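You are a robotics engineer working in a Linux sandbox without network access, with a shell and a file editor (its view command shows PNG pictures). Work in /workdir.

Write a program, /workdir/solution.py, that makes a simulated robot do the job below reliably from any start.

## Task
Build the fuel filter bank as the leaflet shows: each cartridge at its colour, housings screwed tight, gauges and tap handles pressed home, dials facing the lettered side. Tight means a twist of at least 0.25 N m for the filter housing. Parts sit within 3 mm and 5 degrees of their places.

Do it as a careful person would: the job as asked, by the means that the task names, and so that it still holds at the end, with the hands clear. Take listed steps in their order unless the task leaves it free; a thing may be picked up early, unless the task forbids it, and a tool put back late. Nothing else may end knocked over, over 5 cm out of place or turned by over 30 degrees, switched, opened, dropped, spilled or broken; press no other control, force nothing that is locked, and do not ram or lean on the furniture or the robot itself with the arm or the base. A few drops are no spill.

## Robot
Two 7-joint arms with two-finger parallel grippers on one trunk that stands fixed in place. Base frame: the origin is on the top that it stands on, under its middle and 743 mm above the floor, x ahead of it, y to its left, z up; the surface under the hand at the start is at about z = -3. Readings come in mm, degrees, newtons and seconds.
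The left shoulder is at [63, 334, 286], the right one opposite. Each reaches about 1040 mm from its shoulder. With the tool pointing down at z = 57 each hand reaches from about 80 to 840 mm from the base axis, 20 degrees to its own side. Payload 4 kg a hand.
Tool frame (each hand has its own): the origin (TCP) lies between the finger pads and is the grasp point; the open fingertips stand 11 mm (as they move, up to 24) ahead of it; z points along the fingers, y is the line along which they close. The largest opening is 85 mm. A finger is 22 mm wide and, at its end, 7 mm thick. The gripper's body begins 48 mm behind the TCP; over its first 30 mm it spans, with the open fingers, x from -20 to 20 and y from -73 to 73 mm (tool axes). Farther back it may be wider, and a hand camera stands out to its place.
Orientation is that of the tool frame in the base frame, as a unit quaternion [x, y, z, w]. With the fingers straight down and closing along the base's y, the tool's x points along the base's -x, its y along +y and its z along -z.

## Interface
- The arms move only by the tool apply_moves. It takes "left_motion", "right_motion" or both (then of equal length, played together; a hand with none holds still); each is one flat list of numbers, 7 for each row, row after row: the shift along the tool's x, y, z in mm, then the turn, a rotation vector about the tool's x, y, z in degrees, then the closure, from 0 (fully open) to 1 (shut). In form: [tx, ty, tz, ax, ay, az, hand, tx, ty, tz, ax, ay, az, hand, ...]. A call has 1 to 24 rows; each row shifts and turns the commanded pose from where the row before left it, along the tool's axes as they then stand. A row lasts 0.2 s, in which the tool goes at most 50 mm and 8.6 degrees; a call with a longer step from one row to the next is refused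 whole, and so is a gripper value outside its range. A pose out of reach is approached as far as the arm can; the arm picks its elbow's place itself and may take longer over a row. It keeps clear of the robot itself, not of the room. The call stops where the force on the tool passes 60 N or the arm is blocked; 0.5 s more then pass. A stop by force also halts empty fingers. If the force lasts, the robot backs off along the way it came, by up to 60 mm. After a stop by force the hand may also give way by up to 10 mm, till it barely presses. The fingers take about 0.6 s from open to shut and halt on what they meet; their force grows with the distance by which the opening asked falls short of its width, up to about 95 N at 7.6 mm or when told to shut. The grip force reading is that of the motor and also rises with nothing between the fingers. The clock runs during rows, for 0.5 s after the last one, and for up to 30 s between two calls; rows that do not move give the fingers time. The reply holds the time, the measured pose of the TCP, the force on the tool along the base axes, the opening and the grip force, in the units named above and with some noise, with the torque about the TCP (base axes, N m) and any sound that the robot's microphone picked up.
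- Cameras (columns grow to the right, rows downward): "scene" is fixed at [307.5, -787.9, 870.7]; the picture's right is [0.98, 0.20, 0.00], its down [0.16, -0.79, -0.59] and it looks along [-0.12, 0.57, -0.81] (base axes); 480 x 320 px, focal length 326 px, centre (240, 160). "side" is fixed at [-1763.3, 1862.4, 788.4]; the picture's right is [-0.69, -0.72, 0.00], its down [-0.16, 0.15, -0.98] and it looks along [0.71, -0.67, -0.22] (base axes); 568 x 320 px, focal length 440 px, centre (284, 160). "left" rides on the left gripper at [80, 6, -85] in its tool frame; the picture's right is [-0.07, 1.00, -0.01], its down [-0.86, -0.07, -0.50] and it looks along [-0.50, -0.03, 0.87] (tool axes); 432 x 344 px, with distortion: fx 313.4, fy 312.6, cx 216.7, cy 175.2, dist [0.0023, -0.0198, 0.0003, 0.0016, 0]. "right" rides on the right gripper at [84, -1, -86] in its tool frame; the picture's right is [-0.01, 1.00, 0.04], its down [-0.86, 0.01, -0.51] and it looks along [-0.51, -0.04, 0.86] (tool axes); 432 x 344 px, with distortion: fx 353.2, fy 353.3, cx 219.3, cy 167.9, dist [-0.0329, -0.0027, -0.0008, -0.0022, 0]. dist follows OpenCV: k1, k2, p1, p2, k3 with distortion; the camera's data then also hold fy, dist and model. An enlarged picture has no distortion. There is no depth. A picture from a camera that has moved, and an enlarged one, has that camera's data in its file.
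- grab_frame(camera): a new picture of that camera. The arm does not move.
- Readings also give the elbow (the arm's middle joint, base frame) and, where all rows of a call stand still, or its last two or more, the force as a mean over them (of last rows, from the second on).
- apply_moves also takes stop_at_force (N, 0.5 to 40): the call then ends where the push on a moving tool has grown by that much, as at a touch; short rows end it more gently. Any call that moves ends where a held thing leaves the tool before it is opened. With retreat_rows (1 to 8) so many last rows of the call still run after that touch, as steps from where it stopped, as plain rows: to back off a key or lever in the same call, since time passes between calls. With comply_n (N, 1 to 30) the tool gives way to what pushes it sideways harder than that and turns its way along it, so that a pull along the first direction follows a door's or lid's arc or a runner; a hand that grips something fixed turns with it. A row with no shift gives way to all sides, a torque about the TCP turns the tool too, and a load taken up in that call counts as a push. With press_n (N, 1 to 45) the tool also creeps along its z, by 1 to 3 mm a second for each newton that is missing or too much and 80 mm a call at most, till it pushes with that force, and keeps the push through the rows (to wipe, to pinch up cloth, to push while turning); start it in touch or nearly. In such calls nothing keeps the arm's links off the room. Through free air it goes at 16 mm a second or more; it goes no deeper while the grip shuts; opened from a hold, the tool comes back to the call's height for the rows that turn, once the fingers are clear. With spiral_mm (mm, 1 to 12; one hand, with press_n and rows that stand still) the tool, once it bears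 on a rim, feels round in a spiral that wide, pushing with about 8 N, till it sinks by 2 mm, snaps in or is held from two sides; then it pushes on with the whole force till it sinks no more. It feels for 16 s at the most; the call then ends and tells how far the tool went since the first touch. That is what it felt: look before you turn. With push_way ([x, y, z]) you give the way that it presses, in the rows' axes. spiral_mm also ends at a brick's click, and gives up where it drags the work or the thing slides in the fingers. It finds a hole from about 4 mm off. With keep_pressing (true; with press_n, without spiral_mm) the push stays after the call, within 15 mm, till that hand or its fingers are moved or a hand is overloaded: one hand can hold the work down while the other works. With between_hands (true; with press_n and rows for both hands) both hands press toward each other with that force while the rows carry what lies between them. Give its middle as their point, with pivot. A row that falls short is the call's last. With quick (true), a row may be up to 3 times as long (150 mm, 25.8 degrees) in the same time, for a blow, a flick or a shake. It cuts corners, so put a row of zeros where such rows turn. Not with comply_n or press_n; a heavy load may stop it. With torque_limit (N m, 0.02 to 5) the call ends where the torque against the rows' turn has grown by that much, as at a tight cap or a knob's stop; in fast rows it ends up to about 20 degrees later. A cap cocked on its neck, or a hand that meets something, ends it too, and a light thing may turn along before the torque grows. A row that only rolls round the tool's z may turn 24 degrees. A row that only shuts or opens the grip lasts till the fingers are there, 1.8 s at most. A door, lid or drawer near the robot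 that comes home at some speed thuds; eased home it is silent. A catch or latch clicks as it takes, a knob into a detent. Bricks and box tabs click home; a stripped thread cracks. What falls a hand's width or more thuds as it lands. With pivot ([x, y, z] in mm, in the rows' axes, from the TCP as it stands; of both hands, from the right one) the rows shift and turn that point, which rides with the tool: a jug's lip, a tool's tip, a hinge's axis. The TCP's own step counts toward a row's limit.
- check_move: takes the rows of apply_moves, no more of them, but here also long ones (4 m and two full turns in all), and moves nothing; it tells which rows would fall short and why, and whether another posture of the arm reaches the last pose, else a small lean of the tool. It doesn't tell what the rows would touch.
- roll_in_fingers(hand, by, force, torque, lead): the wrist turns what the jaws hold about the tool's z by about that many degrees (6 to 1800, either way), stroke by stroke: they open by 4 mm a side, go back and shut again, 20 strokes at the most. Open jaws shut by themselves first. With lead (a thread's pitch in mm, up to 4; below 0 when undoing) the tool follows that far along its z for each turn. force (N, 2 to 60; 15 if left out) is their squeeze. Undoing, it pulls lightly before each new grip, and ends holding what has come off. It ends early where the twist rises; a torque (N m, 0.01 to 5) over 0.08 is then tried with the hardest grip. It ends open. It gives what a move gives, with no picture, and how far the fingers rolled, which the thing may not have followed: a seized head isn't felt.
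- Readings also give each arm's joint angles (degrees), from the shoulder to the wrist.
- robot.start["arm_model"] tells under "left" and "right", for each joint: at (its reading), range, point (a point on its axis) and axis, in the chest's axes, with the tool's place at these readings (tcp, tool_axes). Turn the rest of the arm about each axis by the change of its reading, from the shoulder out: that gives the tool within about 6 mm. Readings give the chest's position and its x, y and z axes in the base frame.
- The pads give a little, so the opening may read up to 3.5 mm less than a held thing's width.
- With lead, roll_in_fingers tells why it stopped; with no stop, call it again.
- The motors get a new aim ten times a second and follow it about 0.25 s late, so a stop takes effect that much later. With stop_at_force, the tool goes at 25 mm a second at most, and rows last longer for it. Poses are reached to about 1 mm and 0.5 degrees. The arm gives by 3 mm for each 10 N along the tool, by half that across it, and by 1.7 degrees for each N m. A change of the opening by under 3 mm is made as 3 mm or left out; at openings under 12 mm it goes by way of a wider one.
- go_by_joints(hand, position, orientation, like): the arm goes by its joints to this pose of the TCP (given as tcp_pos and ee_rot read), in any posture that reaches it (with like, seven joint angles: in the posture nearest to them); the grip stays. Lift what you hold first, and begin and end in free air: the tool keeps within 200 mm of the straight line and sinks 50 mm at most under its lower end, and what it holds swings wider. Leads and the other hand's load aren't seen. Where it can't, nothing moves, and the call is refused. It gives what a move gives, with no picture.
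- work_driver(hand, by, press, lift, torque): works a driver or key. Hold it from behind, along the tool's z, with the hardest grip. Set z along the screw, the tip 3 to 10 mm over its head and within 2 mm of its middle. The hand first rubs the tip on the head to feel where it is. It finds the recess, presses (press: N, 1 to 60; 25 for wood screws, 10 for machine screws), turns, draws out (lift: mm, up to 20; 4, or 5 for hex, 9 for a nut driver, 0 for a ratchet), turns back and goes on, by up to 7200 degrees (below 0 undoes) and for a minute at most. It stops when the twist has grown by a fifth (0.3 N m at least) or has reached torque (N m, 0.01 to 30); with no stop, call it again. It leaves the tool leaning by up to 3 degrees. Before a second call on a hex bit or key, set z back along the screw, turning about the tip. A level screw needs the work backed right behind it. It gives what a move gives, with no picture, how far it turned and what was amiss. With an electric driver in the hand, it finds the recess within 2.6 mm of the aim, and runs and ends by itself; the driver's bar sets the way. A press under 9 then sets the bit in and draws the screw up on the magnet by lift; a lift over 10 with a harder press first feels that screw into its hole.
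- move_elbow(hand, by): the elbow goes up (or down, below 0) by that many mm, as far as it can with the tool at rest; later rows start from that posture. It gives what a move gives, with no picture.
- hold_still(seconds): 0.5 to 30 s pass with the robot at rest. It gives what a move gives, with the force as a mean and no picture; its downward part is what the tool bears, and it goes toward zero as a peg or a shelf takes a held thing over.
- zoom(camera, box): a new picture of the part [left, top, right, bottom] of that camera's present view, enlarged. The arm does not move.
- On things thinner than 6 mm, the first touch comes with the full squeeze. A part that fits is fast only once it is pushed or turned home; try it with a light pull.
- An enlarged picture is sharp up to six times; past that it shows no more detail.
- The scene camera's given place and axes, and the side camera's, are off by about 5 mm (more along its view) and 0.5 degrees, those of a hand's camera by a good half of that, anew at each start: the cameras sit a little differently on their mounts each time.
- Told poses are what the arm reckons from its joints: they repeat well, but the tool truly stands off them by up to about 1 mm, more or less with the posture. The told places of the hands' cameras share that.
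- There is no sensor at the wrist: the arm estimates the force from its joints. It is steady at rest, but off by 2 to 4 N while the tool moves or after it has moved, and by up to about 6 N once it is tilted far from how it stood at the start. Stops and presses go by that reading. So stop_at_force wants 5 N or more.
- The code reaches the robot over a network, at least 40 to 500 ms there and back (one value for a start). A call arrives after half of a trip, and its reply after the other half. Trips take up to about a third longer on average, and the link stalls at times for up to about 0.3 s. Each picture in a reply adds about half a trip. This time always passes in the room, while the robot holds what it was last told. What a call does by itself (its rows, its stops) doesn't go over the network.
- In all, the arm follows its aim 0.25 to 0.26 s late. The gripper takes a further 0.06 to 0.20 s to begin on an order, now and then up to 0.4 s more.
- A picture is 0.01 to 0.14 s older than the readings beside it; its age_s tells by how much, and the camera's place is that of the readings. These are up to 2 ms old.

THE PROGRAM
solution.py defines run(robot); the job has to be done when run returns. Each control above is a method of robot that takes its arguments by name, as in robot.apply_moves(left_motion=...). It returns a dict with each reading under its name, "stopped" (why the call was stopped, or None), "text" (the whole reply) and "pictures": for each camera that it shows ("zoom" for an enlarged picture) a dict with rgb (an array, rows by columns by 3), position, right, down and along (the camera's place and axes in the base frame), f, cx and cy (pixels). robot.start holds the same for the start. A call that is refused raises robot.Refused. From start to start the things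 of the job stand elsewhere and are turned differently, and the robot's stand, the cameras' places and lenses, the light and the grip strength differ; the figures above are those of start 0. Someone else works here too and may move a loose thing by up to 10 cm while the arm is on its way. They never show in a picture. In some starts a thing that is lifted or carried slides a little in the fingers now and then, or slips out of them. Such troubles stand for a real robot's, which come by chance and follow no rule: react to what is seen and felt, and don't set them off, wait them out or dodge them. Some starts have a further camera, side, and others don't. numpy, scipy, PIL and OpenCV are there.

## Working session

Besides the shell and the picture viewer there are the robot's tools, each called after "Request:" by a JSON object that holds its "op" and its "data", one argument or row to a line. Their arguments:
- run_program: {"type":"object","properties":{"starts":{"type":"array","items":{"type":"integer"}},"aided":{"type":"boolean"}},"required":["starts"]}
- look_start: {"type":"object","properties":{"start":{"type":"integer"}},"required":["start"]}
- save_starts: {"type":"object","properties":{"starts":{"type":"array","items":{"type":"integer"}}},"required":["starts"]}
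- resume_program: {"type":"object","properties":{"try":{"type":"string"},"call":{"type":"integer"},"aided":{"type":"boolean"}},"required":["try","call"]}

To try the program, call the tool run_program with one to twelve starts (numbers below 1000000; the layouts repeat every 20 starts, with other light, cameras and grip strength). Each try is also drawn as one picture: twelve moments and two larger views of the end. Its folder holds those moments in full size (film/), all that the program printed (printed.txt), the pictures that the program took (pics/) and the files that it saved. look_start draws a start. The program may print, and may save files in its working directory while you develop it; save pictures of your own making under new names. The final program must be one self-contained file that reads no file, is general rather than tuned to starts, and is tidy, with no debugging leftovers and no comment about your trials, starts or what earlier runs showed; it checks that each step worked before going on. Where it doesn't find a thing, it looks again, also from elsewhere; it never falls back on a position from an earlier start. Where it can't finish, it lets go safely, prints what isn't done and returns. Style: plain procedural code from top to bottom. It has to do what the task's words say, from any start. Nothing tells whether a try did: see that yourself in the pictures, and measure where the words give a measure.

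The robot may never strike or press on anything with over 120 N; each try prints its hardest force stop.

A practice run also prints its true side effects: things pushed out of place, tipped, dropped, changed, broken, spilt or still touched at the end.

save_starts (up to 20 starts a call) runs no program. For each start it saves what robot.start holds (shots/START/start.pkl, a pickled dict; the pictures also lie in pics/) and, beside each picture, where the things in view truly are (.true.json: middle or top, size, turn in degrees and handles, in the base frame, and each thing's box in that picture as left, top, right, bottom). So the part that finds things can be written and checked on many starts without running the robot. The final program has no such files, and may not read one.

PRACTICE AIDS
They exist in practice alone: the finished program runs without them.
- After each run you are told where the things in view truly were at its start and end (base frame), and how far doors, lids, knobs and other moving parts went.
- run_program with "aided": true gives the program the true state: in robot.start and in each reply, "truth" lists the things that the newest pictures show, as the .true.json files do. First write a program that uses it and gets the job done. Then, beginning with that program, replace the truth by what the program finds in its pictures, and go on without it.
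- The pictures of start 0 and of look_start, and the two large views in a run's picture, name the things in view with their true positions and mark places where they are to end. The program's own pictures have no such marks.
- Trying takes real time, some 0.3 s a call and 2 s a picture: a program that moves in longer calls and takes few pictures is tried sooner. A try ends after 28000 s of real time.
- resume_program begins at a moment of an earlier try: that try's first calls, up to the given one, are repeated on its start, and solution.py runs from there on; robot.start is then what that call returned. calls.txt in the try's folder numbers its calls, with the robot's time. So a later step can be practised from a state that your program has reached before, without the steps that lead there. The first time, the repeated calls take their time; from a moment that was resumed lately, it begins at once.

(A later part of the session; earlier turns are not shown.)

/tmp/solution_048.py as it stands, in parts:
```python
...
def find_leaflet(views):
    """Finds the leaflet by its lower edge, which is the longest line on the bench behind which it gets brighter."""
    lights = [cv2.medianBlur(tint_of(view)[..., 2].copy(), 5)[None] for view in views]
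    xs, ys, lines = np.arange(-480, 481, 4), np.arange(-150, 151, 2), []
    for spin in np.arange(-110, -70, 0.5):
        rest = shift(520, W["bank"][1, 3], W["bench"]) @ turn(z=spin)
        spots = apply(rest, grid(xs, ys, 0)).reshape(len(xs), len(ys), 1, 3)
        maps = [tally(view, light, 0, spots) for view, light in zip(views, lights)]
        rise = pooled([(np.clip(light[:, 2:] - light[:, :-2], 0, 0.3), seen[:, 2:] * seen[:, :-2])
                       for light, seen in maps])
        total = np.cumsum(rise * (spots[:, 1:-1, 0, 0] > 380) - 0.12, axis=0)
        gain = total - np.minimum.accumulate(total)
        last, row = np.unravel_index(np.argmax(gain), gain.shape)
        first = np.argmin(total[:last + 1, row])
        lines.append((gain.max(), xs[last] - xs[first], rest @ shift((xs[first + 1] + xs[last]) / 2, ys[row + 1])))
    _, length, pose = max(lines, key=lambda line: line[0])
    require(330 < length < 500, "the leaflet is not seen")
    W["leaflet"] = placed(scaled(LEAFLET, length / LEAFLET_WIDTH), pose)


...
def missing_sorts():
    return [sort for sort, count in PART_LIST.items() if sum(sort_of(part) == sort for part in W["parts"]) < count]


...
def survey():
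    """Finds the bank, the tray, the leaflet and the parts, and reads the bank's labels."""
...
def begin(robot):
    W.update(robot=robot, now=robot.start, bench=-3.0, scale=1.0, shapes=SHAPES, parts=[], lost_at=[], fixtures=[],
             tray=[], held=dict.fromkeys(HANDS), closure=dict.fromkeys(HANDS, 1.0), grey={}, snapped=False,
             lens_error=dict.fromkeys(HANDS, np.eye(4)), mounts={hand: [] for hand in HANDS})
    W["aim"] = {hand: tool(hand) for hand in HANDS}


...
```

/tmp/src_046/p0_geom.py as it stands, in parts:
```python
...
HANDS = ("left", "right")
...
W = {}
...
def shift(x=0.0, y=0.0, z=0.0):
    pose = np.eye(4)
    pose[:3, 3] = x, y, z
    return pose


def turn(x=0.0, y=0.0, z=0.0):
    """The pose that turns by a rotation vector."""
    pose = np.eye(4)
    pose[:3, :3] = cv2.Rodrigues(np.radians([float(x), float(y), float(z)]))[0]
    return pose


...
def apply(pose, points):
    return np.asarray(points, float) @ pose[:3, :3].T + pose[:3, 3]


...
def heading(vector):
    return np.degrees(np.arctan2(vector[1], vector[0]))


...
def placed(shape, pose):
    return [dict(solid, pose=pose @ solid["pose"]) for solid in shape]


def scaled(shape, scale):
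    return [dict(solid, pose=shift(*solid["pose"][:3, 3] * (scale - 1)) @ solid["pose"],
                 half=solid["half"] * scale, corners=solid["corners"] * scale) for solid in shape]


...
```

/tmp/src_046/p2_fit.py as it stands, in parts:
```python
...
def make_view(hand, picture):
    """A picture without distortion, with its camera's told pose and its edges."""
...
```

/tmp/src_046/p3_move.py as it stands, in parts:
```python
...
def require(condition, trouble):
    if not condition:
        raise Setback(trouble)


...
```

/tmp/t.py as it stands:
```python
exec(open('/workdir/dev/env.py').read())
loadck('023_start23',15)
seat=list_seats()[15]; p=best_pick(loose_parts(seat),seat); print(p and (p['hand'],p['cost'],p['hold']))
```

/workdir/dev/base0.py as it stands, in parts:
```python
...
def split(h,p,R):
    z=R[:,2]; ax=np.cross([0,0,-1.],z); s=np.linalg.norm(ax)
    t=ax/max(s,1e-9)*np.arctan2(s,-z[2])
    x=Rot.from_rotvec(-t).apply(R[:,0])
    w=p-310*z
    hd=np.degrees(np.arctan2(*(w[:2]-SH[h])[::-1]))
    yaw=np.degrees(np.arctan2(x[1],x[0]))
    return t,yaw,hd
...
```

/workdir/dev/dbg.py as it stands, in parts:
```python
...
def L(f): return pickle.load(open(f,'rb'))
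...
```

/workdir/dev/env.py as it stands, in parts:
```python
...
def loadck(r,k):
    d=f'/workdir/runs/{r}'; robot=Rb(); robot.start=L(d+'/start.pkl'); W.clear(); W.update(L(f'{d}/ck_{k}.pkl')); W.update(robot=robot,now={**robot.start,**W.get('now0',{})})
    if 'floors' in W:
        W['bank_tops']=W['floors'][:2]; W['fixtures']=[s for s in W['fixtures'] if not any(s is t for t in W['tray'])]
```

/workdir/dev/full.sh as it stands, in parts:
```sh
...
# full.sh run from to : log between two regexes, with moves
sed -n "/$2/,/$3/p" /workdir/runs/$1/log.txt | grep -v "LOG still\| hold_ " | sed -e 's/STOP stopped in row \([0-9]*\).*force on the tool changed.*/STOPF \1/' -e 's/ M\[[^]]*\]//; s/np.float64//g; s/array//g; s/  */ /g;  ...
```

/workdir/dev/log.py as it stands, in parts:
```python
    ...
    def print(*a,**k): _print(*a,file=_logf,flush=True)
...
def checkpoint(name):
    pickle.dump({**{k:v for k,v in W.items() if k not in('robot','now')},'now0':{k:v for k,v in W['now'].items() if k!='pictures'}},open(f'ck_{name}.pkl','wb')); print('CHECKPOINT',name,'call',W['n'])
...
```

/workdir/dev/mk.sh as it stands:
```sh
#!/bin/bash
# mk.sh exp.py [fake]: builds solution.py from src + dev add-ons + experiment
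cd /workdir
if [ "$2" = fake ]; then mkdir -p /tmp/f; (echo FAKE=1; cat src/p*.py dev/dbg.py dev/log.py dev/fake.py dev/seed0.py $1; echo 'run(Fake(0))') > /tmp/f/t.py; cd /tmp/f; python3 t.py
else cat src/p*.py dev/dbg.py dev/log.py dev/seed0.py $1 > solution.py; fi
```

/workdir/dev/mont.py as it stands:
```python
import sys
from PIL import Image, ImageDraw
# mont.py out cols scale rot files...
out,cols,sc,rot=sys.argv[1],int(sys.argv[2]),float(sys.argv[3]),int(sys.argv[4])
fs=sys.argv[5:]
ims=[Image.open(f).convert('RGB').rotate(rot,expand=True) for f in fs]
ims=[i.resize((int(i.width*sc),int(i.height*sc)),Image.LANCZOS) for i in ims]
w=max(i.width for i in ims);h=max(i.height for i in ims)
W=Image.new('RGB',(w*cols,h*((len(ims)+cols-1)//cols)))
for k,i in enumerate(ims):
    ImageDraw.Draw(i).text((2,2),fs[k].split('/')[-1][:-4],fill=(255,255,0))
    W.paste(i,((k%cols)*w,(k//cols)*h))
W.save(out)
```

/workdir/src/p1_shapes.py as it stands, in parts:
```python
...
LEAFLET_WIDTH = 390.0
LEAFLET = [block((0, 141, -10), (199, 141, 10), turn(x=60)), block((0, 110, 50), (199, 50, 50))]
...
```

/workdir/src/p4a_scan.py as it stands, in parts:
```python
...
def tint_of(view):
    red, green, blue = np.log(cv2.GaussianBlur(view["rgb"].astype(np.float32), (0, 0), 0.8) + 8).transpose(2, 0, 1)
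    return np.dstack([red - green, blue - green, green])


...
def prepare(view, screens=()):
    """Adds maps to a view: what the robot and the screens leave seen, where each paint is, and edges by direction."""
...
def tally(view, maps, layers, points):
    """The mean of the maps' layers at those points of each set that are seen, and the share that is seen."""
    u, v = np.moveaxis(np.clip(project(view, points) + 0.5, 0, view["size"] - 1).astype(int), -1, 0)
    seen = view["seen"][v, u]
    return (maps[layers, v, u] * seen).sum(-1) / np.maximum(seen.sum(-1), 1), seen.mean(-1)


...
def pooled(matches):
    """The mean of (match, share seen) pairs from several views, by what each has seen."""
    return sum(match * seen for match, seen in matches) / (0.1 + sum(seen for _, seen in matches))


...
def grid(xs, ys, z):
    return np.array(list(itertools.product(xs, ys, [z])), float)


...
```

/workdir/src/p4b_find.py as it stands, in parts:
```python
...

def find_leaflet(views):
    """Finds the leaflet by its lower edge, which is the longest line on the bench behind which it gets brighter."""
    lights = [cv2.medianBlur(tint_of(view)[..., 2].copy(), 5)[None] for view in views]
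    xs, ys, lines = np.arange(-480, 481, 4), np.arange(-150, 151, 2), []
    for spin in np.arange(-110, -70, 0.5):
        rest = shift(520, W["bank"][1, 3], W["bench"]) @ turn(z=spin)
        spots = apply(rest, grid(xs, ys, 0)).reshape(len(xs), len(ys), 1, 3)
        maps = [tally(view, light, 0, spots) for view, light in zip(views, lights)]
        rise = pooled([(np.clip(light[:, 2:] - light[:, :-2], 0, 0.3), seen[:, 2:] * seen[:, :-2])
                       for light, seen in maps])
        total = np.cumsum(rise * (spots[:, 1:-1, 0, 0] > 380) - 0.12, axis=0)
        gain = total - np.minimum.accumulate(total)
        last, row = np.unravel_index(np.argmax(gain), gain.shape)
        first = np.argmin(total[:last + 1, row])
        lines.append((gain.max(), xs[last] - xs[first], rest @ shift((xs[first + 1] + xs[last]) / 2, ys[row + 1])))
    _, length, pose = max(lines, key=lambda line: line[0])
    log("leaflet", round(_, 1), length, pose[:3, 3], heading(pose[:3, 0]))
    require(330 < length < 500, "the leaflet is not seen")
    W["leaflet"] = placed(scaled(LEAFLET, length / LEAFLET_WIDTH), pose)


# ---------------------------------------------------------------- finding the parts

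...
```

Request:
{"op": "run_program", "data": {
  "starts": [128,129,130,131,132,133,134,135]
}}

```text
start 128: the program ran to its end; ended at 725 s after 295 calls; force stops 0; side effects: none; picture: runs/048_start128/film.png
truly, at the start (base frame, mm): seal ring middle [178.0, -240.0, 15.0], turned -74.0 degrees; core tube middle [344.0, -198.0, 40.0], turned -48.0 degrees; coarse cartridge middle [154.0, 498.0, 30.0], turned -96.0 degrees; end plug middle [458.0, -442.0, 9.0], turned -36.0 degrees; seal ring middle [200.0, -307.0, 15.0], turned -60.0 degrees; core tube middle [361.0, -259.0, 40.0], turned -143.0 degrees; medium cartridge middle [353.0, 344.0, 30.0], turned 176.0 degrees; end plug middle [283.0, -418.0, 9.0], turned 42.0 degrees; seal ring middle [223.0, -384.0, 15.0], turned -78.0 degrees; core tube middle [402.0, -330.0, 40.0], turned -4.0 degrees; fine cartridge middle [411.0, 218.0, 30.0], turned 94.0 degrees; end plug middle [446.0, -39.0, 9.0], turned -114.0 degrees; filter housing middle [467.0, 454.0, 48.0], turned -82.0 degrees; filter housing middle [489.0, 258.0, 20.0], turned 86.0 degrees; filter housing middle [394.0, 104.0, 20.0], turned 83.0 degrees; pressure gauge middle [513.0, -307.0, 5.0], turned 22.0 degrees
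truly, at the end (base frame, mm): seal ring middle [178.0, -240.0, 15.0], turned -74.0 degrees; core tube middle [344.0, -198.0, 40.0], turned -48.0 degrees; coarse cartridge middle [154.0, 498.0, 30.0], turned -96.0 degrees; end plug middle [458.0, -442.0, 9.0], turned -36.0 degrees; seal ring middle [200.0, -307.0, 15.0], turned -60.0 degrees; core tube middle [361.0, -259.0, 40.0], turned -143.0 degrees; medium cartridge middle [353.0, 344.0, 30.0], turned 176.0 degrees; end plug middle [283.0, -418.0, 9.0], turned 42.0 degrees; seal ring middle [223.0, -384.0, 15.0], turned -78.0 degrees; core tube middle [402.0, -330.0, 40.0], turned -4.0 degrees; fine cartridge middle [411.0, 218.0, 30.0], turned 94.0 degrees; end plug middle [446.0, -39.0, 9.0], turned -114.0 degrees; filter housing middle [467.0, 454.0, 48.0], turned -82.0 degrees; filter housing middle [489.0, 258.0, 20.0], turned 86.0 degrees; filter housing middle [394.0, 104.0, 20.0], turned 83.0 degrees; pressure gauge middle [513.0, -307.0, 5.0], turned 22.0 degrees
Looking again: the leaflet is not seen.
Looking again: the leaflet is not seen.
Looking again: the leaflet is not seen.
Nothing is fitted: the bank, the tray and the leaflet were not all found.

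start 129: the program ran to its end; ended at 2231 s after 1083 calls; force stops 0; side effects: none; picture: runs/048_start129/film.png
truly, at the start (base frame, mm): seal ring middle [251.0, -248.0, 11.0], turned 82.0 degrees; core tube middle [407.0, -296.0, 34.0], turned 134.0 degrees; coarse cartridge middle [238.0, 532.0, 25.0], turned 3.0 degrees; end plug middle [124.0, -139.0, 5.0], turned 158.0 degrees; seal ring middle [234.0, -314.0, 11.0], turned -96.0 degrees; core tube middle [405.0, -371.0, 34.0], turned 21.0 degrees; medium cartridge middle [315.0, 244.0, 25.0], turned -162.0 degrees; end plug middle [185.0, -129.0, 5.0], turned 148.0 degrees; seal ring middle [213.0, -381.0, 11.0], turned -95.0 degrees; core tube middle [360.0, -411.0, 34.0], turned -137.0 degrees; fine cartridge middle [178.0, 242.0, 25.0], turned -11.0 degrees; end plug middle [327.0, -185.0, 5.0], turned -61.0 degrees; filter housing middle [361.0, 402.0, 16.0], turned 88.0 degrees; filter housing middle [467.0, 301.0, 16.0], turned 9.0 degrees; filter housing middle [416.0, 233.0, 42.0], turned -98.0 degrees; pressure gauge middle [408.0, -210.0, 2.0], turned -128.0 degrees
truly, at the end (base frame, mm): seal ring middle [264.0, 92.0, 28.0], turned 161.0 degrees; core tube middle [265.0, 91.0, 73.0], turned -113.0 degrees; coarse cartridge middle [265.0, 91.0, 73.0], turned 168.0 degrees; end plug middle [260.0, 15.0, 107.0], turned 119.0 degrees; seal ring middle [259.0, 15.0, 28.0], turned 9.0 degrees; core tube middle [260.0, 15.0, 73.0], turned 127.0 degrees; medium cartridge middle [259.0, 15.0, 73.0], turned -166.0 degrees; end plug middle [254.0, -59.0, 107.0], turned -23.0 degrees; seal ring middle [254.0, -61.0, 28.0], turned 14.0 degrees; core tube middle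 [254.0, -60.0, 73.0], turned -5.0 degrees; fine cartridge middle [254.0, -60.0, 73.0], turned 9.0 degrees; end plug middle [265.0, 91.0, 107.0], turned 18.0 degrees; filter housing middle [259.0, 16.0, 78.0], turned -177.0 degrees; filter housing middle [254.0, -60.0, 78.0], turned 6.0 degrees; filter housing middle [265.0, 91.0, 78.0], turned -162.0 degrees; pressure gauge middle [293.0, 146.0, 59.0], turned -94.0 degrees
Setback with a tube: a part is no longer where it was.
Setback with a plug: the left hand missed the plug.
Setback with a plug: a part is no longer where it was.
The filter bank is built.

start 130: the program ran to its end; ended at 2284 s after 1201 calls; force stops 0; side effects: none; picture: runs/048_start130/film.png
truly, at the start (base frame, mm): seal ring middle [192.0, -142.0, 19.0], turned 109.0 degrees; core tube middle [366.0, -134.0, 44.0], turned 87.0 degrees; coarse cartridge middle [219.0, 487.0, 34.0], turned 16.0 degrees; end plug middle [355.0, -265.0, 23.0], turned 139.0 degrees; seal ring middle [207.0, -210.0, 19.0], turned -77.0 degrees; core tube middle [371.0, -200.0, 44.0], turned 161.0 degrees; medium cartridge middle [359.0, 334.0, 34.0], turned -3.0 degrees; end plug middle [400.0, 130.0, 13.0], turned -72.0 degrees; seal ring middle [215.0, -290.0, 19.0], turned 83.0 degrees; core tube middle [394.0, -288.0, 44.0], turned 47.0 degrees; fine cartridge middle [356.0, 465.0, 34.0], turned -59.0 degrees; end plug middle [428.0, -7.0, 13.0], turned 18.0 degrees; filter housing middle [348.0, 560.0, 25.0], turned 51.0 degrees; filter housing middle [486.0, 469.0, 25.0], turned -30.0 degrees; filter housing middle [396.0, 216.0, 25.0], turned 48.0 degrees; pressure gauge middle [424.0, -163.0, 16.0], turned 85.0 degrees
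truly, at the end (base frame, mm): core tube middle [249.0, 235.0, 86.0], turned 86.0 degrees; coarse cartridge middle [249.0, 234.0, 86.0], turned 13.0 degrees; end plug middle [261.0, 74.0, 122.0], turned 164.0 degrees; core tube middle [255.0, 154.0, 86.0], turned -118.0 degrees; medium cartridge middle [255.0, 154.0, 86.0], turned -93.0 degrees; end plug middle [249.0, 236.0, 122.0], turned -26.0 degrees; seal ring middle [261.0, 72.0, 37.0], turned -158.0 degrees; core tube middle [261.0, 73.0, 86.0], turned 60.0 degrees; fine cartridge middle [261.0, 73.0, 86.0], turned -110.0 degrees; end plug middle [255.0, 155.0, 122.0], turned 76.0 degrees; filter housing middle [255.0, 154.0, 92.0], turned 15.0 degrees; filter housing middle [261.0, 73.0, 92.0], turned -9.0 degrees; filter housing middle [249.0, 235.0, 92.0], turned 1.0 degrees; pressure gauge middle [270.0, 297.0, 72.0], turned -86.0 degrees; red tap handle middle [219.0, 293.0, 61.0], turned -86.0 degrees; pressure gauge middle [291.0, 15.0, 71.0], turned -85.0 degrees
Setback with a ring: the right arm was stopped (stopped (right hand): the held thing left the tool; the commanded pose is now the measured one).
Setback with a handle: the right arm was stopped (stopped in row 5 (right hand): the held thing left the tool; the commanded pose is now the measured one).
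Setback with a gauge: the hands cannot meet.
The filter bank is built.

start 131: the program ran to its end; ended at 2186 s after 1142 calls; force stops 0; side effects: none; picture: runs/048_start131/film.png
truly, at the start (base frame, mm): seal ring middle [109.0, -652.0, 13.0], turned -56.0 degrees; core tube middle [253.0, -553.0, 38.0], turned -125.0 degrees; coarse cartridge middle [398.0, -213.0, 28.0], turned -132.0 degrees; end plug middle [327.0, -302.0, 7.0], turned 66.0 degrees; seal ring middle [137.0, -724.0, 13.0], turned -76.0 degrees; core tube middle [319.0, -645.0, 38.0], turned 137.0 degrees; medium cartridge middle [271.0, 130.0, 28.0], turned 37.0 degrees; end plug middle [223.0, -538.0, 7.0], turned 33.0 degrees; seal ring middle [171.0, -787.0, 13.0], turned 94.0 degrees; core tube middle [329.0, -726.0, 38.0], turned 177.0 degrees; fine cartridge middle [236.0, 1.0, 28.0], turned -34.0 degrees; end plug middle [429.0, -832.0, 7.0], turned -97.0 degrees; filter housing middle [435.0, 118.0, 19.0], turned 21.0 degrees; filter housing middle [386.0, 17.0, 19.0], turned 178.0 degrees; filter housing middle [439.0, -92.0, 19.0], turned 17.0 degrees; pressure gauge middle [490.0, -654.0, 3.0], turned 157.0 degrees
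truly, at the end (base frame, mm): seal ring middle [263.0, -342.0, 31.0], turned -102.0 degrees; core tube middle [265.0, -422.0, 79.0], turned -84.0 degrees; coarse cartridge middle [262.0, -261.0, 79.0], turned -118.0 degrees; end plug middle [266.0, -422.0, 115.0], turned 68.0 degrees; seal ring middle [265.0, -421.0, 31.0], turned -103.0 degrees; core tube middle [263.0, -341.0, 79.0], turned 128.0 degrees; medium cartridge middle [264.0, -341.0, 79.0], turned 28.0 degrees; end plug middle [264.0, -341.0, 115.0], turned 111.0 degrees; seal ring middle [262.0, -261.0, 31.0], turned -163.0 degrees; core tube middle [262.0, -261.0, 79.0], turned -72.0 degrees; fine cartridge middle [265.0, -422.0, 79.0], turned -157.0 degrees; end plug middle [262.0, -261.0, 115.0], turned 42.0 degrees; filter housing middle [262.0, -260.0, 85.0], turned 19.0 degrees; filter housing middle [263.0, -341.0, 85.0], turned 41.0 degrees; filter housing middle [265.0, -422.0, 85.0], turned 15.0 degrees; pressure gauge middle [292.0, -481.0, 65.0], turned -88.0 degrees
Setback with a ring: a part lies otherwise than it seemed.
Setback with a ring: a part lies otherwise than it seemed.
Setback with a housing: a part is no longer where it was.
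The filter bank is built.

start 132: the program ran to its end; ended at 2183 s after 1079 calls; force stops 0; side effects: none; picture: runs/048_start132/film.png
truly, at the start (base frame, mm): seal ring middle [300.0, -302.0, 19.0], turned -103.0 degrees; core tube middle [494.0, -316.0, 42.0], turned -72.0 degrees; coarse cartridge middle [343.0, 211.0, 33.0], turned -43.0 degrees; end plug middle [191.0, -212.0, 12.0], turned -22.0 degrees; seal ring middle [297.0, -378.0, 19.0], turned 76.0 degrees; core tube middle [479.0, -377.0, 42.0], turned 139.0 degrees; medium cartridge middle [250.0, 341.0, 33.0], turned 99.0 degrees; end plug middle [187.0, -306.0, 12.0], turned -52.0 degrees; seal ring middle [286.0, -446.0, 19.0], turned 72.0 degrees; core tube middle [454.0, -448.0, 42.0], turned -144.0 degrees; fine cartridge middle [360.0, 274.0, 33.0], turned 154.0 degrees; end plug middle [467.0, -246.0, 12.0], turned -102.0 degrees; filter housing middle [521.0, 397.0, 24.0], turned -51.0 degrees; filter housing middle [450.0, 251.0, 24.0], turned -138.0 degrees; filter housing middle [379.0, 114.0, 24.0], turned -117.0 degrees; pressure gauge middle [425.0, -284.0, 19.0], turned -64.0 degrees
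truly, at the end (base frame, mm): seal ring middle [280.0, 3.0, 36.0], turned -39.0 degrees; core tube middle [281.0, 3.0, 82.0], turned 17.0 degrees; coarse cartridge middle [280.0, 3.0, 82.0], turned -122.0 degrees; end plug middle [281.0, 2.0, 117.0], turned 43.0 degrees; seal ring middle [287.0, -75.0, 36.0], turned 111.0 degrees; core tube middle [287.0, -74.0, 82.0], turned -115.0 degrees; medium cartridge middle [287.0, -75.0, 82.0], turned 157.0 degrees; end plug middle [294.0, -153.0, 117.0], turned -74.0 degrees; seal ring middle [294.0, -152.0, 36.0], turned 139.0 degrees; core tube middle [294.0, -152.0, 82.0], turned -9.0 degrees; fine cartridge middle [294.0, -152.0, 82.0], turned 47.0 degrees; end plug middle [287.0, -74.0, 117.0], turned 6.0 degrees; filter housing middle [294.0, -152.0, 88.0], turned 161.0 degrees; filter housing middle [280.0, 3.0, 88.0], turned 156.0 degrees; filter housing middle [287.0, -75.0, 88.0], turned -21.0 degrees; pressure gauge middle [300.0, 63.0, 68.0], turned -84.0 degrees
The filter bank is built.

start 133: the program ran to its end; ended at 2625 s after 1269 calls; force stops 0; side effects: none; picture: runs/048_start133/film.png
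truly, at the start (base frame, mm): seal ring middle [235.0, -239.0, 12.0], turned -88.0 degrees; core tube middle [414.0, -253.0, 35.0], turned -92.0 degrees; coarse cartridge middle [176.0, 146.0, 26.0], turned -87.0 degrees; end plug middle [178.0, -25.0, 6.0], turned 102.0 degrees; seal ring middle [230.0, -303.0, 12.0], turned 87.0 degrees; core tube middle [422.0, -314.0, 35.0], turned 5.0 degrees; medium cartridge middle [378.0, 212.0, 26.0], turned 118.0 degrees; end plug middle [154.0, -404.0, 6.0], turned -154.0 degrees; seal ring middle [221.0, -379.0, 12.0], turned 61.0 degrees; core tube middle [405.0, -370.0, 35.0], turned -128.0 degrees; fine cartridge middle [270.0, 312.0, 26.0], turned -72.0 degrees; end plug middle [136.0, -180.0, 6.0], turned 126.0 degrees; filter housing middle [441.0, 402.0, 17.0], turned -149.0 degrees; filter housing middle [423.0, 277.0, 17.0], turned -64.0 degrees; filter housing middle [409.0, 126.0, 17.0], turned -131.0 degrees; pressure gauge middle [359.0, -317.0, 12.0], turned -125.0 degrees
truly, at the end (base frame, mm): seal ring middle [274.0, 71.0, 29.0], turned -41.0 degrees; core tube middle [275.0, 71.0, 75.0], turned -3.0 degrees; coarse cartridge middle [274.0, 71.0, 75.0], turned -66.0 degrees; end plug middle [275.0, 71.0, 109.0], turned 168.0 degrees; seal ring middle [277.0, -5.0, 29.0], turned 126.0 degrees; core tube middle [276.0, -6.0, 75.0], turned 109.0 degrees; medium cartridge middle [277.0, -6.0, 75.0], turned 152.0 degrees; end plug middle [277.0, -6.0, 109.0], turned 176.0 degrees; seal ring middle [278.0, -82.0, 29.0], turned 113.0 degrees; core tube middle [278.0, -83.0, 75.0], turned 90.0 degrees; fine cartridge middle [278.0, -83.0, 75.0], turned -127.0 degrees; end plug middle [278.0, -83.0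, 109.0], turned -166.0 degrees; filter housing middle [276.0, -5.0, 80.0], turned 139.0 degrees; filter housing middle [278.0, -82.0, 80.0], turned 139.0 degrees; filter housing middle [274.0, 71.0, 80.0], turned 145.0 degrees; pressure gauge middle [303.0, -139.0, 61.0], turned -88.0 degrees
Setback with a tube: the right arm was stopped (stopped (right hand): the held thing left the tool; the commanded pose is now the measured one).
Setback with a plug: the left hand missed the plug.
Setback with a plug: a part is no longer where it was.
Setback with a plug: a part lies otherwise than it seemed.
The filter bank is built.

start 134: the program ran to its end; ended at 2535 s after 1157 calls; force stops 0; side effects: none; picture: runs/048_start134/film.png
truly, at the start (base frame, mm): seal ring middle [298.0, -382.0, 13.0], turned -86.0 degrees; core tube middle [510.0, -373.0, 39.0], turned -1.0 degrees; coarse cartridge middle [196.0, 161.0, 28.0], turned -61.0 degrees; end plug middle [156.0, -351.0, 6.0], turned 101.0 degrees; seal ring middle [303.0, -460.0, 13.0], turned 88.0 degrees; core tube middle [486.0, -440.0, 39.0], turned -1.0 degrees; medium cartridge middle [191.0, -8.0, 28.0], turned 159.0 degrees; end plug middle [368.0, -151.0, 6.0], turned -6.0 degrees; seal ring middle [312.0, -540.0, 13.0], turned -90.0 degrees; core tube middle [516.0, -538.0, 39.0], turned 101.0 degrees; fine cartridge middle [286.0, 381.0, 28.0], turned 81.0 degrees; end plug middle [497.0, -327.0, 16.0], turned 74.0 degrees; filter housing middle [420.0, 325.0, 18.0], turned -23.0 degrees; filter housing middle [363.0, 188.0, 18.0], turned -38.0 degrees; filter housing middle [364.0, 36.0, 18.0], turned 86.0 degrees; pressure gauge middle [552.0, -371.0, 2.0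], turned 139.0 degrees
truly, at the end (base frame, mm): seal ring middle [274.0, -10.0, 31.0], turned 16.0 degrees; core tube middle [275.0, -9.0, 82.0], turned 4.0 degrees; coarse cartridge middle [275.0, -8.0, 82.0], turned -39.0 degrees; end plug middle [283.0, -180.0, 120.0], turned 110.0 degrees; core tube middle [279.0, -94.0, 82.0], turned 119.0 degrees; medium cartridge middle [279.0, -94.0, 82.0], turned 131.0 degrees; end plug middle [275.0, -8.0, 120.0], turned 33.0 degrees; seal ring middle [284.0, -179.0, 31.0], turned -41.0 degrees; core tube middle [283.0, -179.0, 82.0], turned -122.0 degrees; fine cartridge middle [283.0, -180.0, 82.0], turned 74.0 degrees; end plug middle [279.0, -94.0, 120.0], turned -172.0 degrees; filter housing middle [279.0, -94.0, 88.0], turned -122.0 degrees; filter housing middle [274.0, -9.0, 88.0], turned 50.0 degrees; filter housing middle [283.0, -179.0, 88.0], turned 24.0 degrees; pressure gauge middle [298.0, 55.0, 67.0], turned -88.0 degrees; red tap handle middle [244.0, 53.0, 56.0], turned 93.0 degrees
Setback with a cartridge: the right arm was stopped (stopped in row 7 (right hand): the held thing left the tool; the commanded pose is now the measured one).
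Setback with a cartridge: the right arm was stopped (stopped in row 7 (right hand): the held thing left the tool; the commanded pose is now the measured one).
The filter bank is built.

start 135: the program ran to its end; ended at 2411 s after 1154 calls; force stops 0; side effects: none; picture: runs/048_start135/film.png
truly, at the start (base frame, mm): seal ring middle [233.0, -377.0, 16.0], turned 103.0 degrees; core tube middle [440.0, -327.0, 41.0], turned -21.0 degrees; coarse cartridge middle [306.0, 131.0, 31.0], turned 57.0 degrees; end plug middle [353.0, -549.0, 19.0], turned -177.0 degrees; seal ring middle [252.0, -455.0, 16.0], turned -63.0 degrees; core tube middle [446.0, -383.0, 41.0], turned -92.0 degrees; medium cartridge middle [410.0, 211.0, 31.0], turned 178.0 degrees; end plug middle [208.0, -353.0, 19.0], turned 97.0 degrees; seal ring middle [272.0, -527.0, 16.0], turned 99.0 degrees; core tube middle [460.0, -483.0, 41.0], turned -92.0 degrees; fine cartridge middle [284.0, 208.0, 31.0], turned 72.0 degrees; end plug middle [513.0, -378.0, 9.0], turned 34.0 degrees; filter housing middle [467.0, 371.0, 21.0], turned -115.0 degrees; filter housing middle [590.0, 249.0, 21.0], turned 155.0 degrees; filter housing middle [411.0, 84.0, 21.0], turned -131.0 degrees; pressure gauge middle [483.0, -283.0, 5.0], turned 58.0 degrees
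truly, at the end (base frame, mm): seal ring middle [282.0, 4.0, 34.0], turned -152.0 degrees; core tube middle [283.0, 4.0, 85.0], turned 47.0 degrees; coarse cartridge middle [282.0, 4.0, 85.0], turned 101.0 degrees; end plug middle [286.0, -80.0, 123.0], turned -145.0 degrees; seal ring middle [285.0, -81.0, 34.0], turned -6.0 degrees; core tube middle [286.0, -81.0, 85.0], turned 21.0 degrees; medium cartridge middle [286.0, -81.0, 85.0], turned -133.0 degrees; end plug middle [289.0, -165.0, 123.0], turned 178.0 degrees; seal ring middle [289.0, -166.0, 34.0], turned 164.0 degrees; core tube middle [289.0, -165.0, 85.0], turned 27.0 degrees; fine cartridge middle [289.0, -166.0, 85.0], turned -37.0 degrees; end plug middle [283.0, 5.0, 123.0], turned 37.0 degrees; filter housing middle [289.0, -166.0, 91.0], turned -2.0 degrees; filter housing middle [286.0, -81.0, 91.0], turned -175.0 degrees; filter housing middle [283.0, 4.0, 91.0], turned -174.0 degrees; pressure gauge middle [318.0, -228.0, 70.0], turned -89.0 degrees
Setback with a tube: a part is no longer where it was.
Setback with a plug: a part is no longer where it was.
The filter bank is built.
```

```bash
cd /workdir; ls runs/048_start128/pics | head -60 | tr '\n' ' '; cat runs/048_start128/pics/$(ls runs/048_start128/pics | grep json | sed -n 14p); python3 dev/mont.py /tmp/a.png 6 0.65 0 $(ls runs/048_start128/pics/*.png | grep -v -E "zoom|scene|side" | sed -n 5,28p)
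```

```text
000_left.json 000_left.png 000_right.json 000_right.png 000_scene.json 000_scene.png 000_side.json 000_side.png 002_left.json 002_left.png 003_zoom.json 003_zoom.png 004_zoom.json 004_zoom.png 007_right.json 007_right.png 008_zoom.json 008_zoom.png 009_zoom.json 009_zoom.png 013_right.json 013_right.png 016_right.json 016_right.png 020_right.json 020_right.png 024_left.json 024_left.png 027_left.json 027_left.png 031_left.json 031_left.png 035_left.json 035_left.png 038_left.json 038_left.png 042_left.json 042_left.png 048_right.json 048_right.png 051_right.json 051_right.png 055_right.json 055_right.png 059_left.json 059_left.png 062_left.json 062_left.png 066_left.json 066_left.png 070_left.json 070_left.png 073_left.json 073_left.png 077_left.json 077_left.png 081_left.json 081_left.png 083_zoom.json 083_zoom.png {"position": [490.0, 258.5, 434.6], "right": [-0.5, 0.866, 0.0011], "down": [0.866, 0.5, 0.0008], "along": [0.0002, 0.0014, -1.0], "f": 329.2, "cx": 212.8, "cy": 179.9, "fy": 329.9, "dist": [-0.0307, 0.0143, 0.0009, -0.0021, 0], "model": "radial", "age_s": 0.033}
```

View /tmp/a.png

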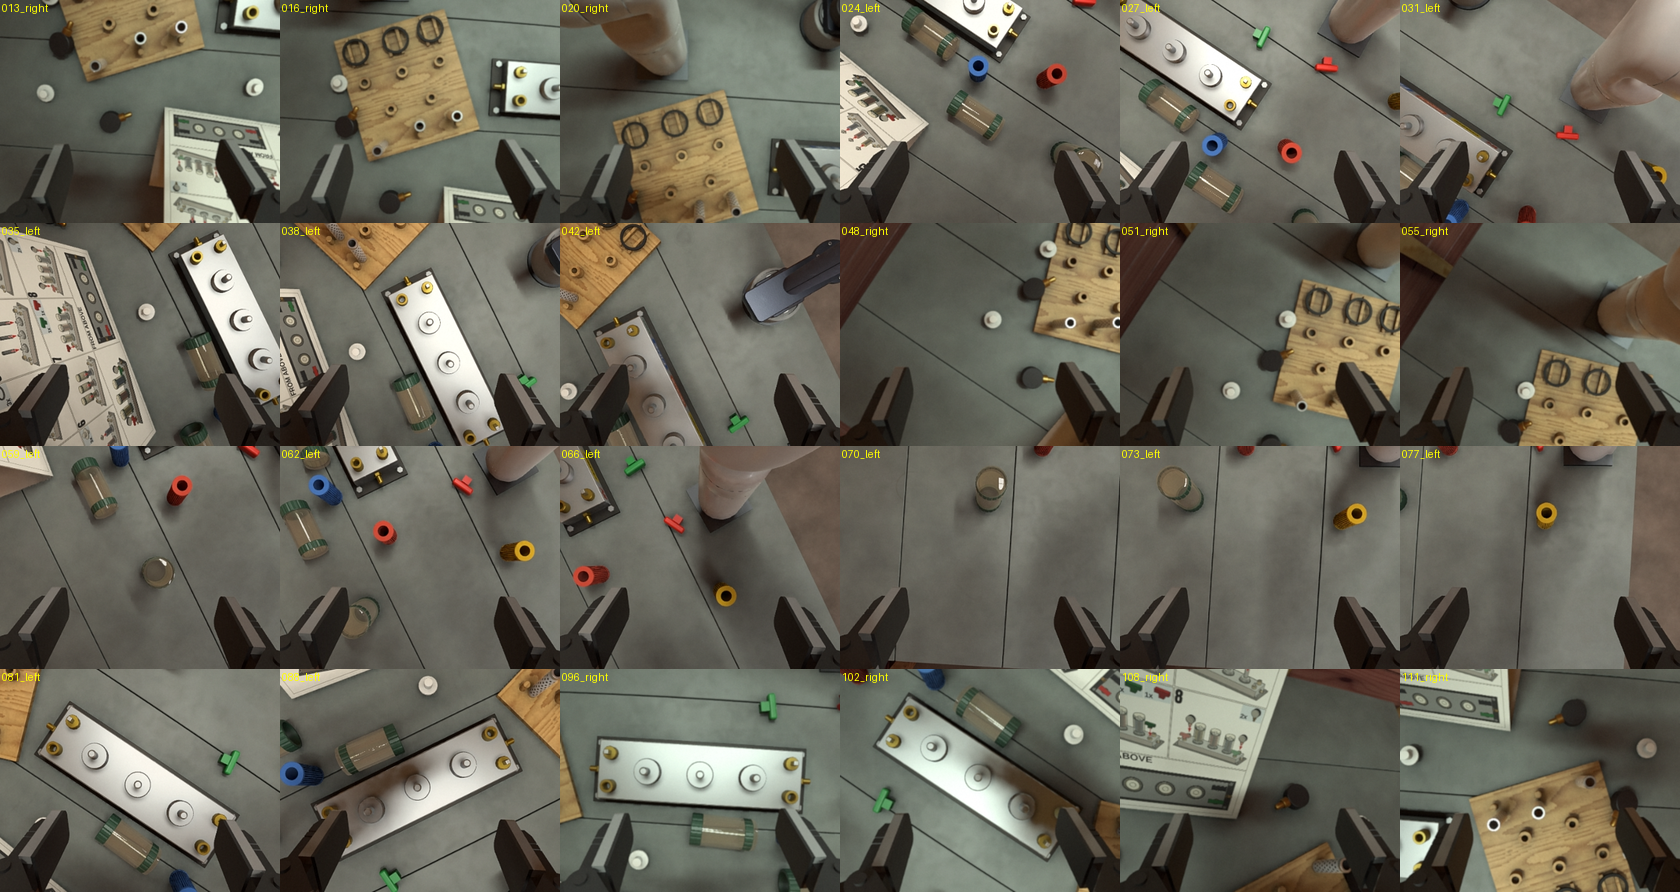

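```bash
cd /workdir && grep -n -A22 "^def look(" src/p3_move.py; grep -n -A8 "^def screens_in" src/p*.py | cut -d- -f3-
cat > dev/t_leaf2.py <<'E'
exec(open('/workdir/dev/env.py').read())
from PIL import Image
import sys,json
os.environ['V']='1'
refs={int(f.split('/')[-2].split('start')[1])%20:f.split('/')[-2] for f in sorted(glob.glob('/workdir/runs/*/leaflet.pkl'))}
def log(*a): W['said']=a
for d in sorted(glob.glob('/workdir/runs/'+sys.argv[1])):
    r=d.split('/')[-1]; ref=refs[int(r.split('start')[1])%20]; loadck(ref,0); true=L(f'/workdir/runs/{ref}/leaflet.pkl')[0]
    W['lens_error']=dict.fromkeys(HANDS,np.eye(4))
    fingers={}
    for f in sorted(glob.glob(f'/workdir/runs/{ref}/views/*.pkl'))[:6]:
        v=L(f); fingers[v['hand']]=v['fingers']
    V=[]; z=0
    for f in sorted(glob.glob(d+'/pics/*.png'),key=lambda f:int(f.split('/')[-1].split('_')[0])):
        cam=f[:-4].split('_')[-1]; z+=cam=='zoom'
        if z>=11: break
        if cam in HANDS and z>=4:
            v=make_view(cam,dict(json.load(open(f[:-4]+'.json')),rgb=np.array(Image.open(f).convert('RGB')))); v['fingers']=fingers[cam]; V.append(prepare(v))
    try: find_leaflet(V); s=W['leaflet'][0]; print(r[-3:],W['said'][1:3],np.round(s['pose'][:2,3]-true['pose'][:2,3]),round(s['half'][0]-true['half'][0]),end=' | ',flush=True)
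    except Setback: print(r[-3:],'FAILED',W['said'])
E
python3 dev/t_leaf2.py '048_start12[89]'
```

```text
331:def look(hand, points=None, margin=8.0):
332-    """A view from a hand's camera: all it sees, or enlarged round some points."""
333-    if points is None:
334-        picture = call("grab_frame", camera=hand)["pictures"][hand]
335-    else:
336-        lens = W["robot"].start["pictures"][hand]
337-        size = np.array(np.shape(lens["rgb"])[1::-1])
338-        local = apply(tool_in_camera(hand) @ inv(tool(hand)), points)
339-        uv = pixels({"centre": np.array([lens["cx"], lens["cy"]]), "f": lens["f"]}, local)
340-        half = np.ptp(uv, axis=0) / 2 + margin * lens["f"] / max(local[:, 2].min(), 50)
341-        half = size * np.clip((half / size).max(), 1 / 12, 1 / 2)
342-        middle = np.clip((uv.min(0) + uv.max(0)) / 2, half, size - half)
343-        box = [int(round(edge)) for edge in (*(middle - half), *(middle + half))]
344-        picture = call("zoom", camera=hand, box=box)["pictures"]["zoom"]
345-    view = make_view(hand, picture)
346-    W["mounts"][hand].append(inv(view["told"]) @ tool(hand))
347-    view["fingers"] = hand_shape(opening(hand))[6:]
348-    view["arms"] = arm_shape(hand, joints(hand))[:1] + arm_shape(OTHER[hand], joints(OTHER[hand]))[:18]
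349-    return view
350-
351-
352-def screens_in(view, solids=()):
353-    """The robot's own parts and some further solids, in the frame of the view's camera."""
src/p3_move.py:352:def screens_in(view, solids=()):
    """The robot's own parts and some further solids, in the frame of the view's camera."""
    eye = inv(eye_of(view))
    screens = placed(view["fingers"], tool_in_camera(view["hand"]))
    for solid in placed(view["arms"] + list(solids), eye):
        centre, radius = solid["pose"][:3, 3], norm(solid["half"])
        if centre[2] < 2 * radius or in_picture(view, pixels(view, centre), -1.5 * radius * view["f"] / centre[2]):
            screens.append(solid)
    return screensTraceback (most recent call last):
  File "/workdir/dev/t_leaf2.py", line 18, in <module>
    v=make_view(cam,dict(json.load(open(f[:-4]+'.json')),rgb=np.array(Image.open(f).convert('RGB')))); v['fingers']=fingers[cam]; V.append(prepare(v))
                                                                                                                                           ~~~~~~~^^^
  File "/workdir/src/p4a_scan.py", line 39, in prepare
    for solid in screens_in(view, STAND + list(screens)):
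                 ~~~~~~~~~~^^^^^^^^^^^^^^^^^^^^^^^^^^^^^
  File "/workdir/src/p3_move.py", line 356, in screens_in
    for solid in placed(view["arms"] + list(solids), eye):
                        ~~~~^^^^^^^^
KeyError: 'arms'
```

```bash
cd /workdir && sed -i "s/v\['fingers'\]=fingers\[cam\];/v['fingers']=fingers[cam]; v['arms']=[];/" dev/t_leaf2.py && python3 dev/t_leaf2.py '048_start12[89]'; echo; python3 - <<'E'
s=open('/workdir/src/p4b_find.py').read()
old=s[s.index('def find_leaflet'):s.index('# ---------------------------------------------------------------- finding the parts')]
new='''def find_leaflet(views):
    """Finds the leaflet by its lower edge: a line on the bench behind which it gets brighter, dark seams aside."""
    lights = [cv2.morphologyEx(tint_of(view)[..., 2], cv2.MORPH_CLOSE, np.ones((7, 7)))[None] for view in views]
    xs, ys, lines = np.arange(-480, 481, 4), np.arange(-150, 151, 2), []
    for spin in np.arange(-110, -70, 0.5):
        rest = shift(520, W["bank"][1, 3], W["bench"]) @ turn(z=spin)
        spots = apply(rest, grid(xs, ys, 0)).reshape(len(xs), len(ys), 1, 3)
        maps = [tally(view, light, 0, spots) for view, light in zip(views, lights)]
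        rise = pooled([(np.clip(light[:, 2:] - light[:, :-2], 0, 0.3), seen[:, 2:] * seen[:, :-2])
                       for light, seen in maps])
        total = np.cumsum(rise * (spots[:, 1:-1, 0, 0] > 380) - 0.1, axis=0)
        for steps in range(95, 117):
            gain = total[steps:] - total[:-steps]
            first, row = np.unravel_index(np.argmax(gain), gain.shape)
            lines.append((gain.max(), 4 * steps, rest @ shift(xs[first] + 2 * steps + 2, ys[row + 1])))
    gain, length, pose = max(lines, key=lambda line: line[0])
    log("leaflet", round(gain, 1), length, pose[:3, 3], heading(pose[:3, 0]))
    require(gain > 2, "the leaflet is not seen")
    W["leaflet"] = placed(scaled(LEAFLET, length / LEAFLET_WIDTH), pose)


'''
open('/workdir/src/p4b_find.py','w').write(s.replace(old,new))
E
(python3 dev/t_leaf2.py '04[28]_*' > /tmp/l1.txt 2>&1 & python3 dev/t_leaf2.py '03[47]_*' > /tmp/l2.txt 2>&1; wait); cat /tmp/l1.txt /tmp/l2.txt | sed 's/np.float64//g'
```

```text
128 (np.float64(12.7), np.int64(400)) [5. 4.] 2 | 129 (np.float64(11.2), np.int64(420)) [ 2. -0.] 0 | 
120 ((8.6), 396) [ 3. -2.] 0 | 121 ((5.0), 388) [-3. -5.] -6 | 122 ((10.9), 404) [-0. -0.] 4 | 123 ((9.7), 392) [-2. -2.] -6 | 124 ((18.1), 440) [1. 2.] 2 | 125 ((13.3), 440) [4. 0.] 0 | 126 ((12.8), 420) [7. 2.] 2 | 127 ((9.5), 400) [-1.  2.] 2 | 128 ((14.1), 400) [5. 4.] 2 | 129 ((13.4), 424) [ 3. -2.] 2 | 130 ((13.8), 412) [-1.  6.] -2 | 131 ((12.8), 444) [3. 5.] 4 | 132 ((12.0), 404) [-2. -4.] 0 | 133 ((13.9), 436) [-1. -2.] 2 | 134 ((15.6), 396) [1. 1.] 0 | 135 ((6.1), 416) [-2.  9.] -4 | 100 ((8.9), 380) [-6.  3.] -8 | 101 ((15.5), 408) [2. 0.] 4 | 102 ((11.3), 392) [3. 2.] -2 | 103 ((6.3), 396) [-0. -5.] -4 | 104 ((14.0), 440) [3. 2.] 2 | 105 ((16.0), 432) [-0. -4.] -4 | 106 ((15.0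), 428) [4. 8.] 6 | 107 ((11.3), 392) [-3. -2.] -2 | 108 ((9.9), 396) [1. 4.] 0 | 109 ((12.3), 424) [5. 1.] 2 | 110 ((18.9), 420) [1. 2.] 2 | 111 ((18.5), 444) [2. 0.] 4 | 112 ((13.2), 404) [-2.  0.] 0 | 113 ((6.3), 428) [3. 2.] -2 | 114 ((9.1), 388) [1. 5.] -4 | 115 ((10.7), 428) [3. 2.] 2 | 
```

```bash
cd /workdir && python3 - <<'E'
s=open('/tmp/solution_048.py').read()
old=s[s.index('def find_leaflet'):s.index('# ---------------------------------------------------------------- finding the parts')]
old=old.replace('def find_leaflet','def old_leaflet'); old=old[:old.index('    require(330')]+"    print('Look: OLD',round(_,1),length,np.round(pose[:2,3]),round(heading(pose[:3,0]),1))\n"
open('dev/e12.py','w').write(old+'''
_leaf=find_leaflet
def find_leaflet(views):
    old_leaflet(views); _leaf(views)
def run(robot):
    pickle.dump({k:v for k,v in robot.start.items()},open('start.pkl','wb')); begin(robot); survey(); checkpoint('0')
    _print(''.join(l for l in open('log.txt') if l.startswith(('Setback','Not','The','No ','Look','  LOG leaflet','  LOG labels'))),missing_sorts())
''')
E
bash dev/mk.sh dev/e12.py
```

```text
(no output)
```

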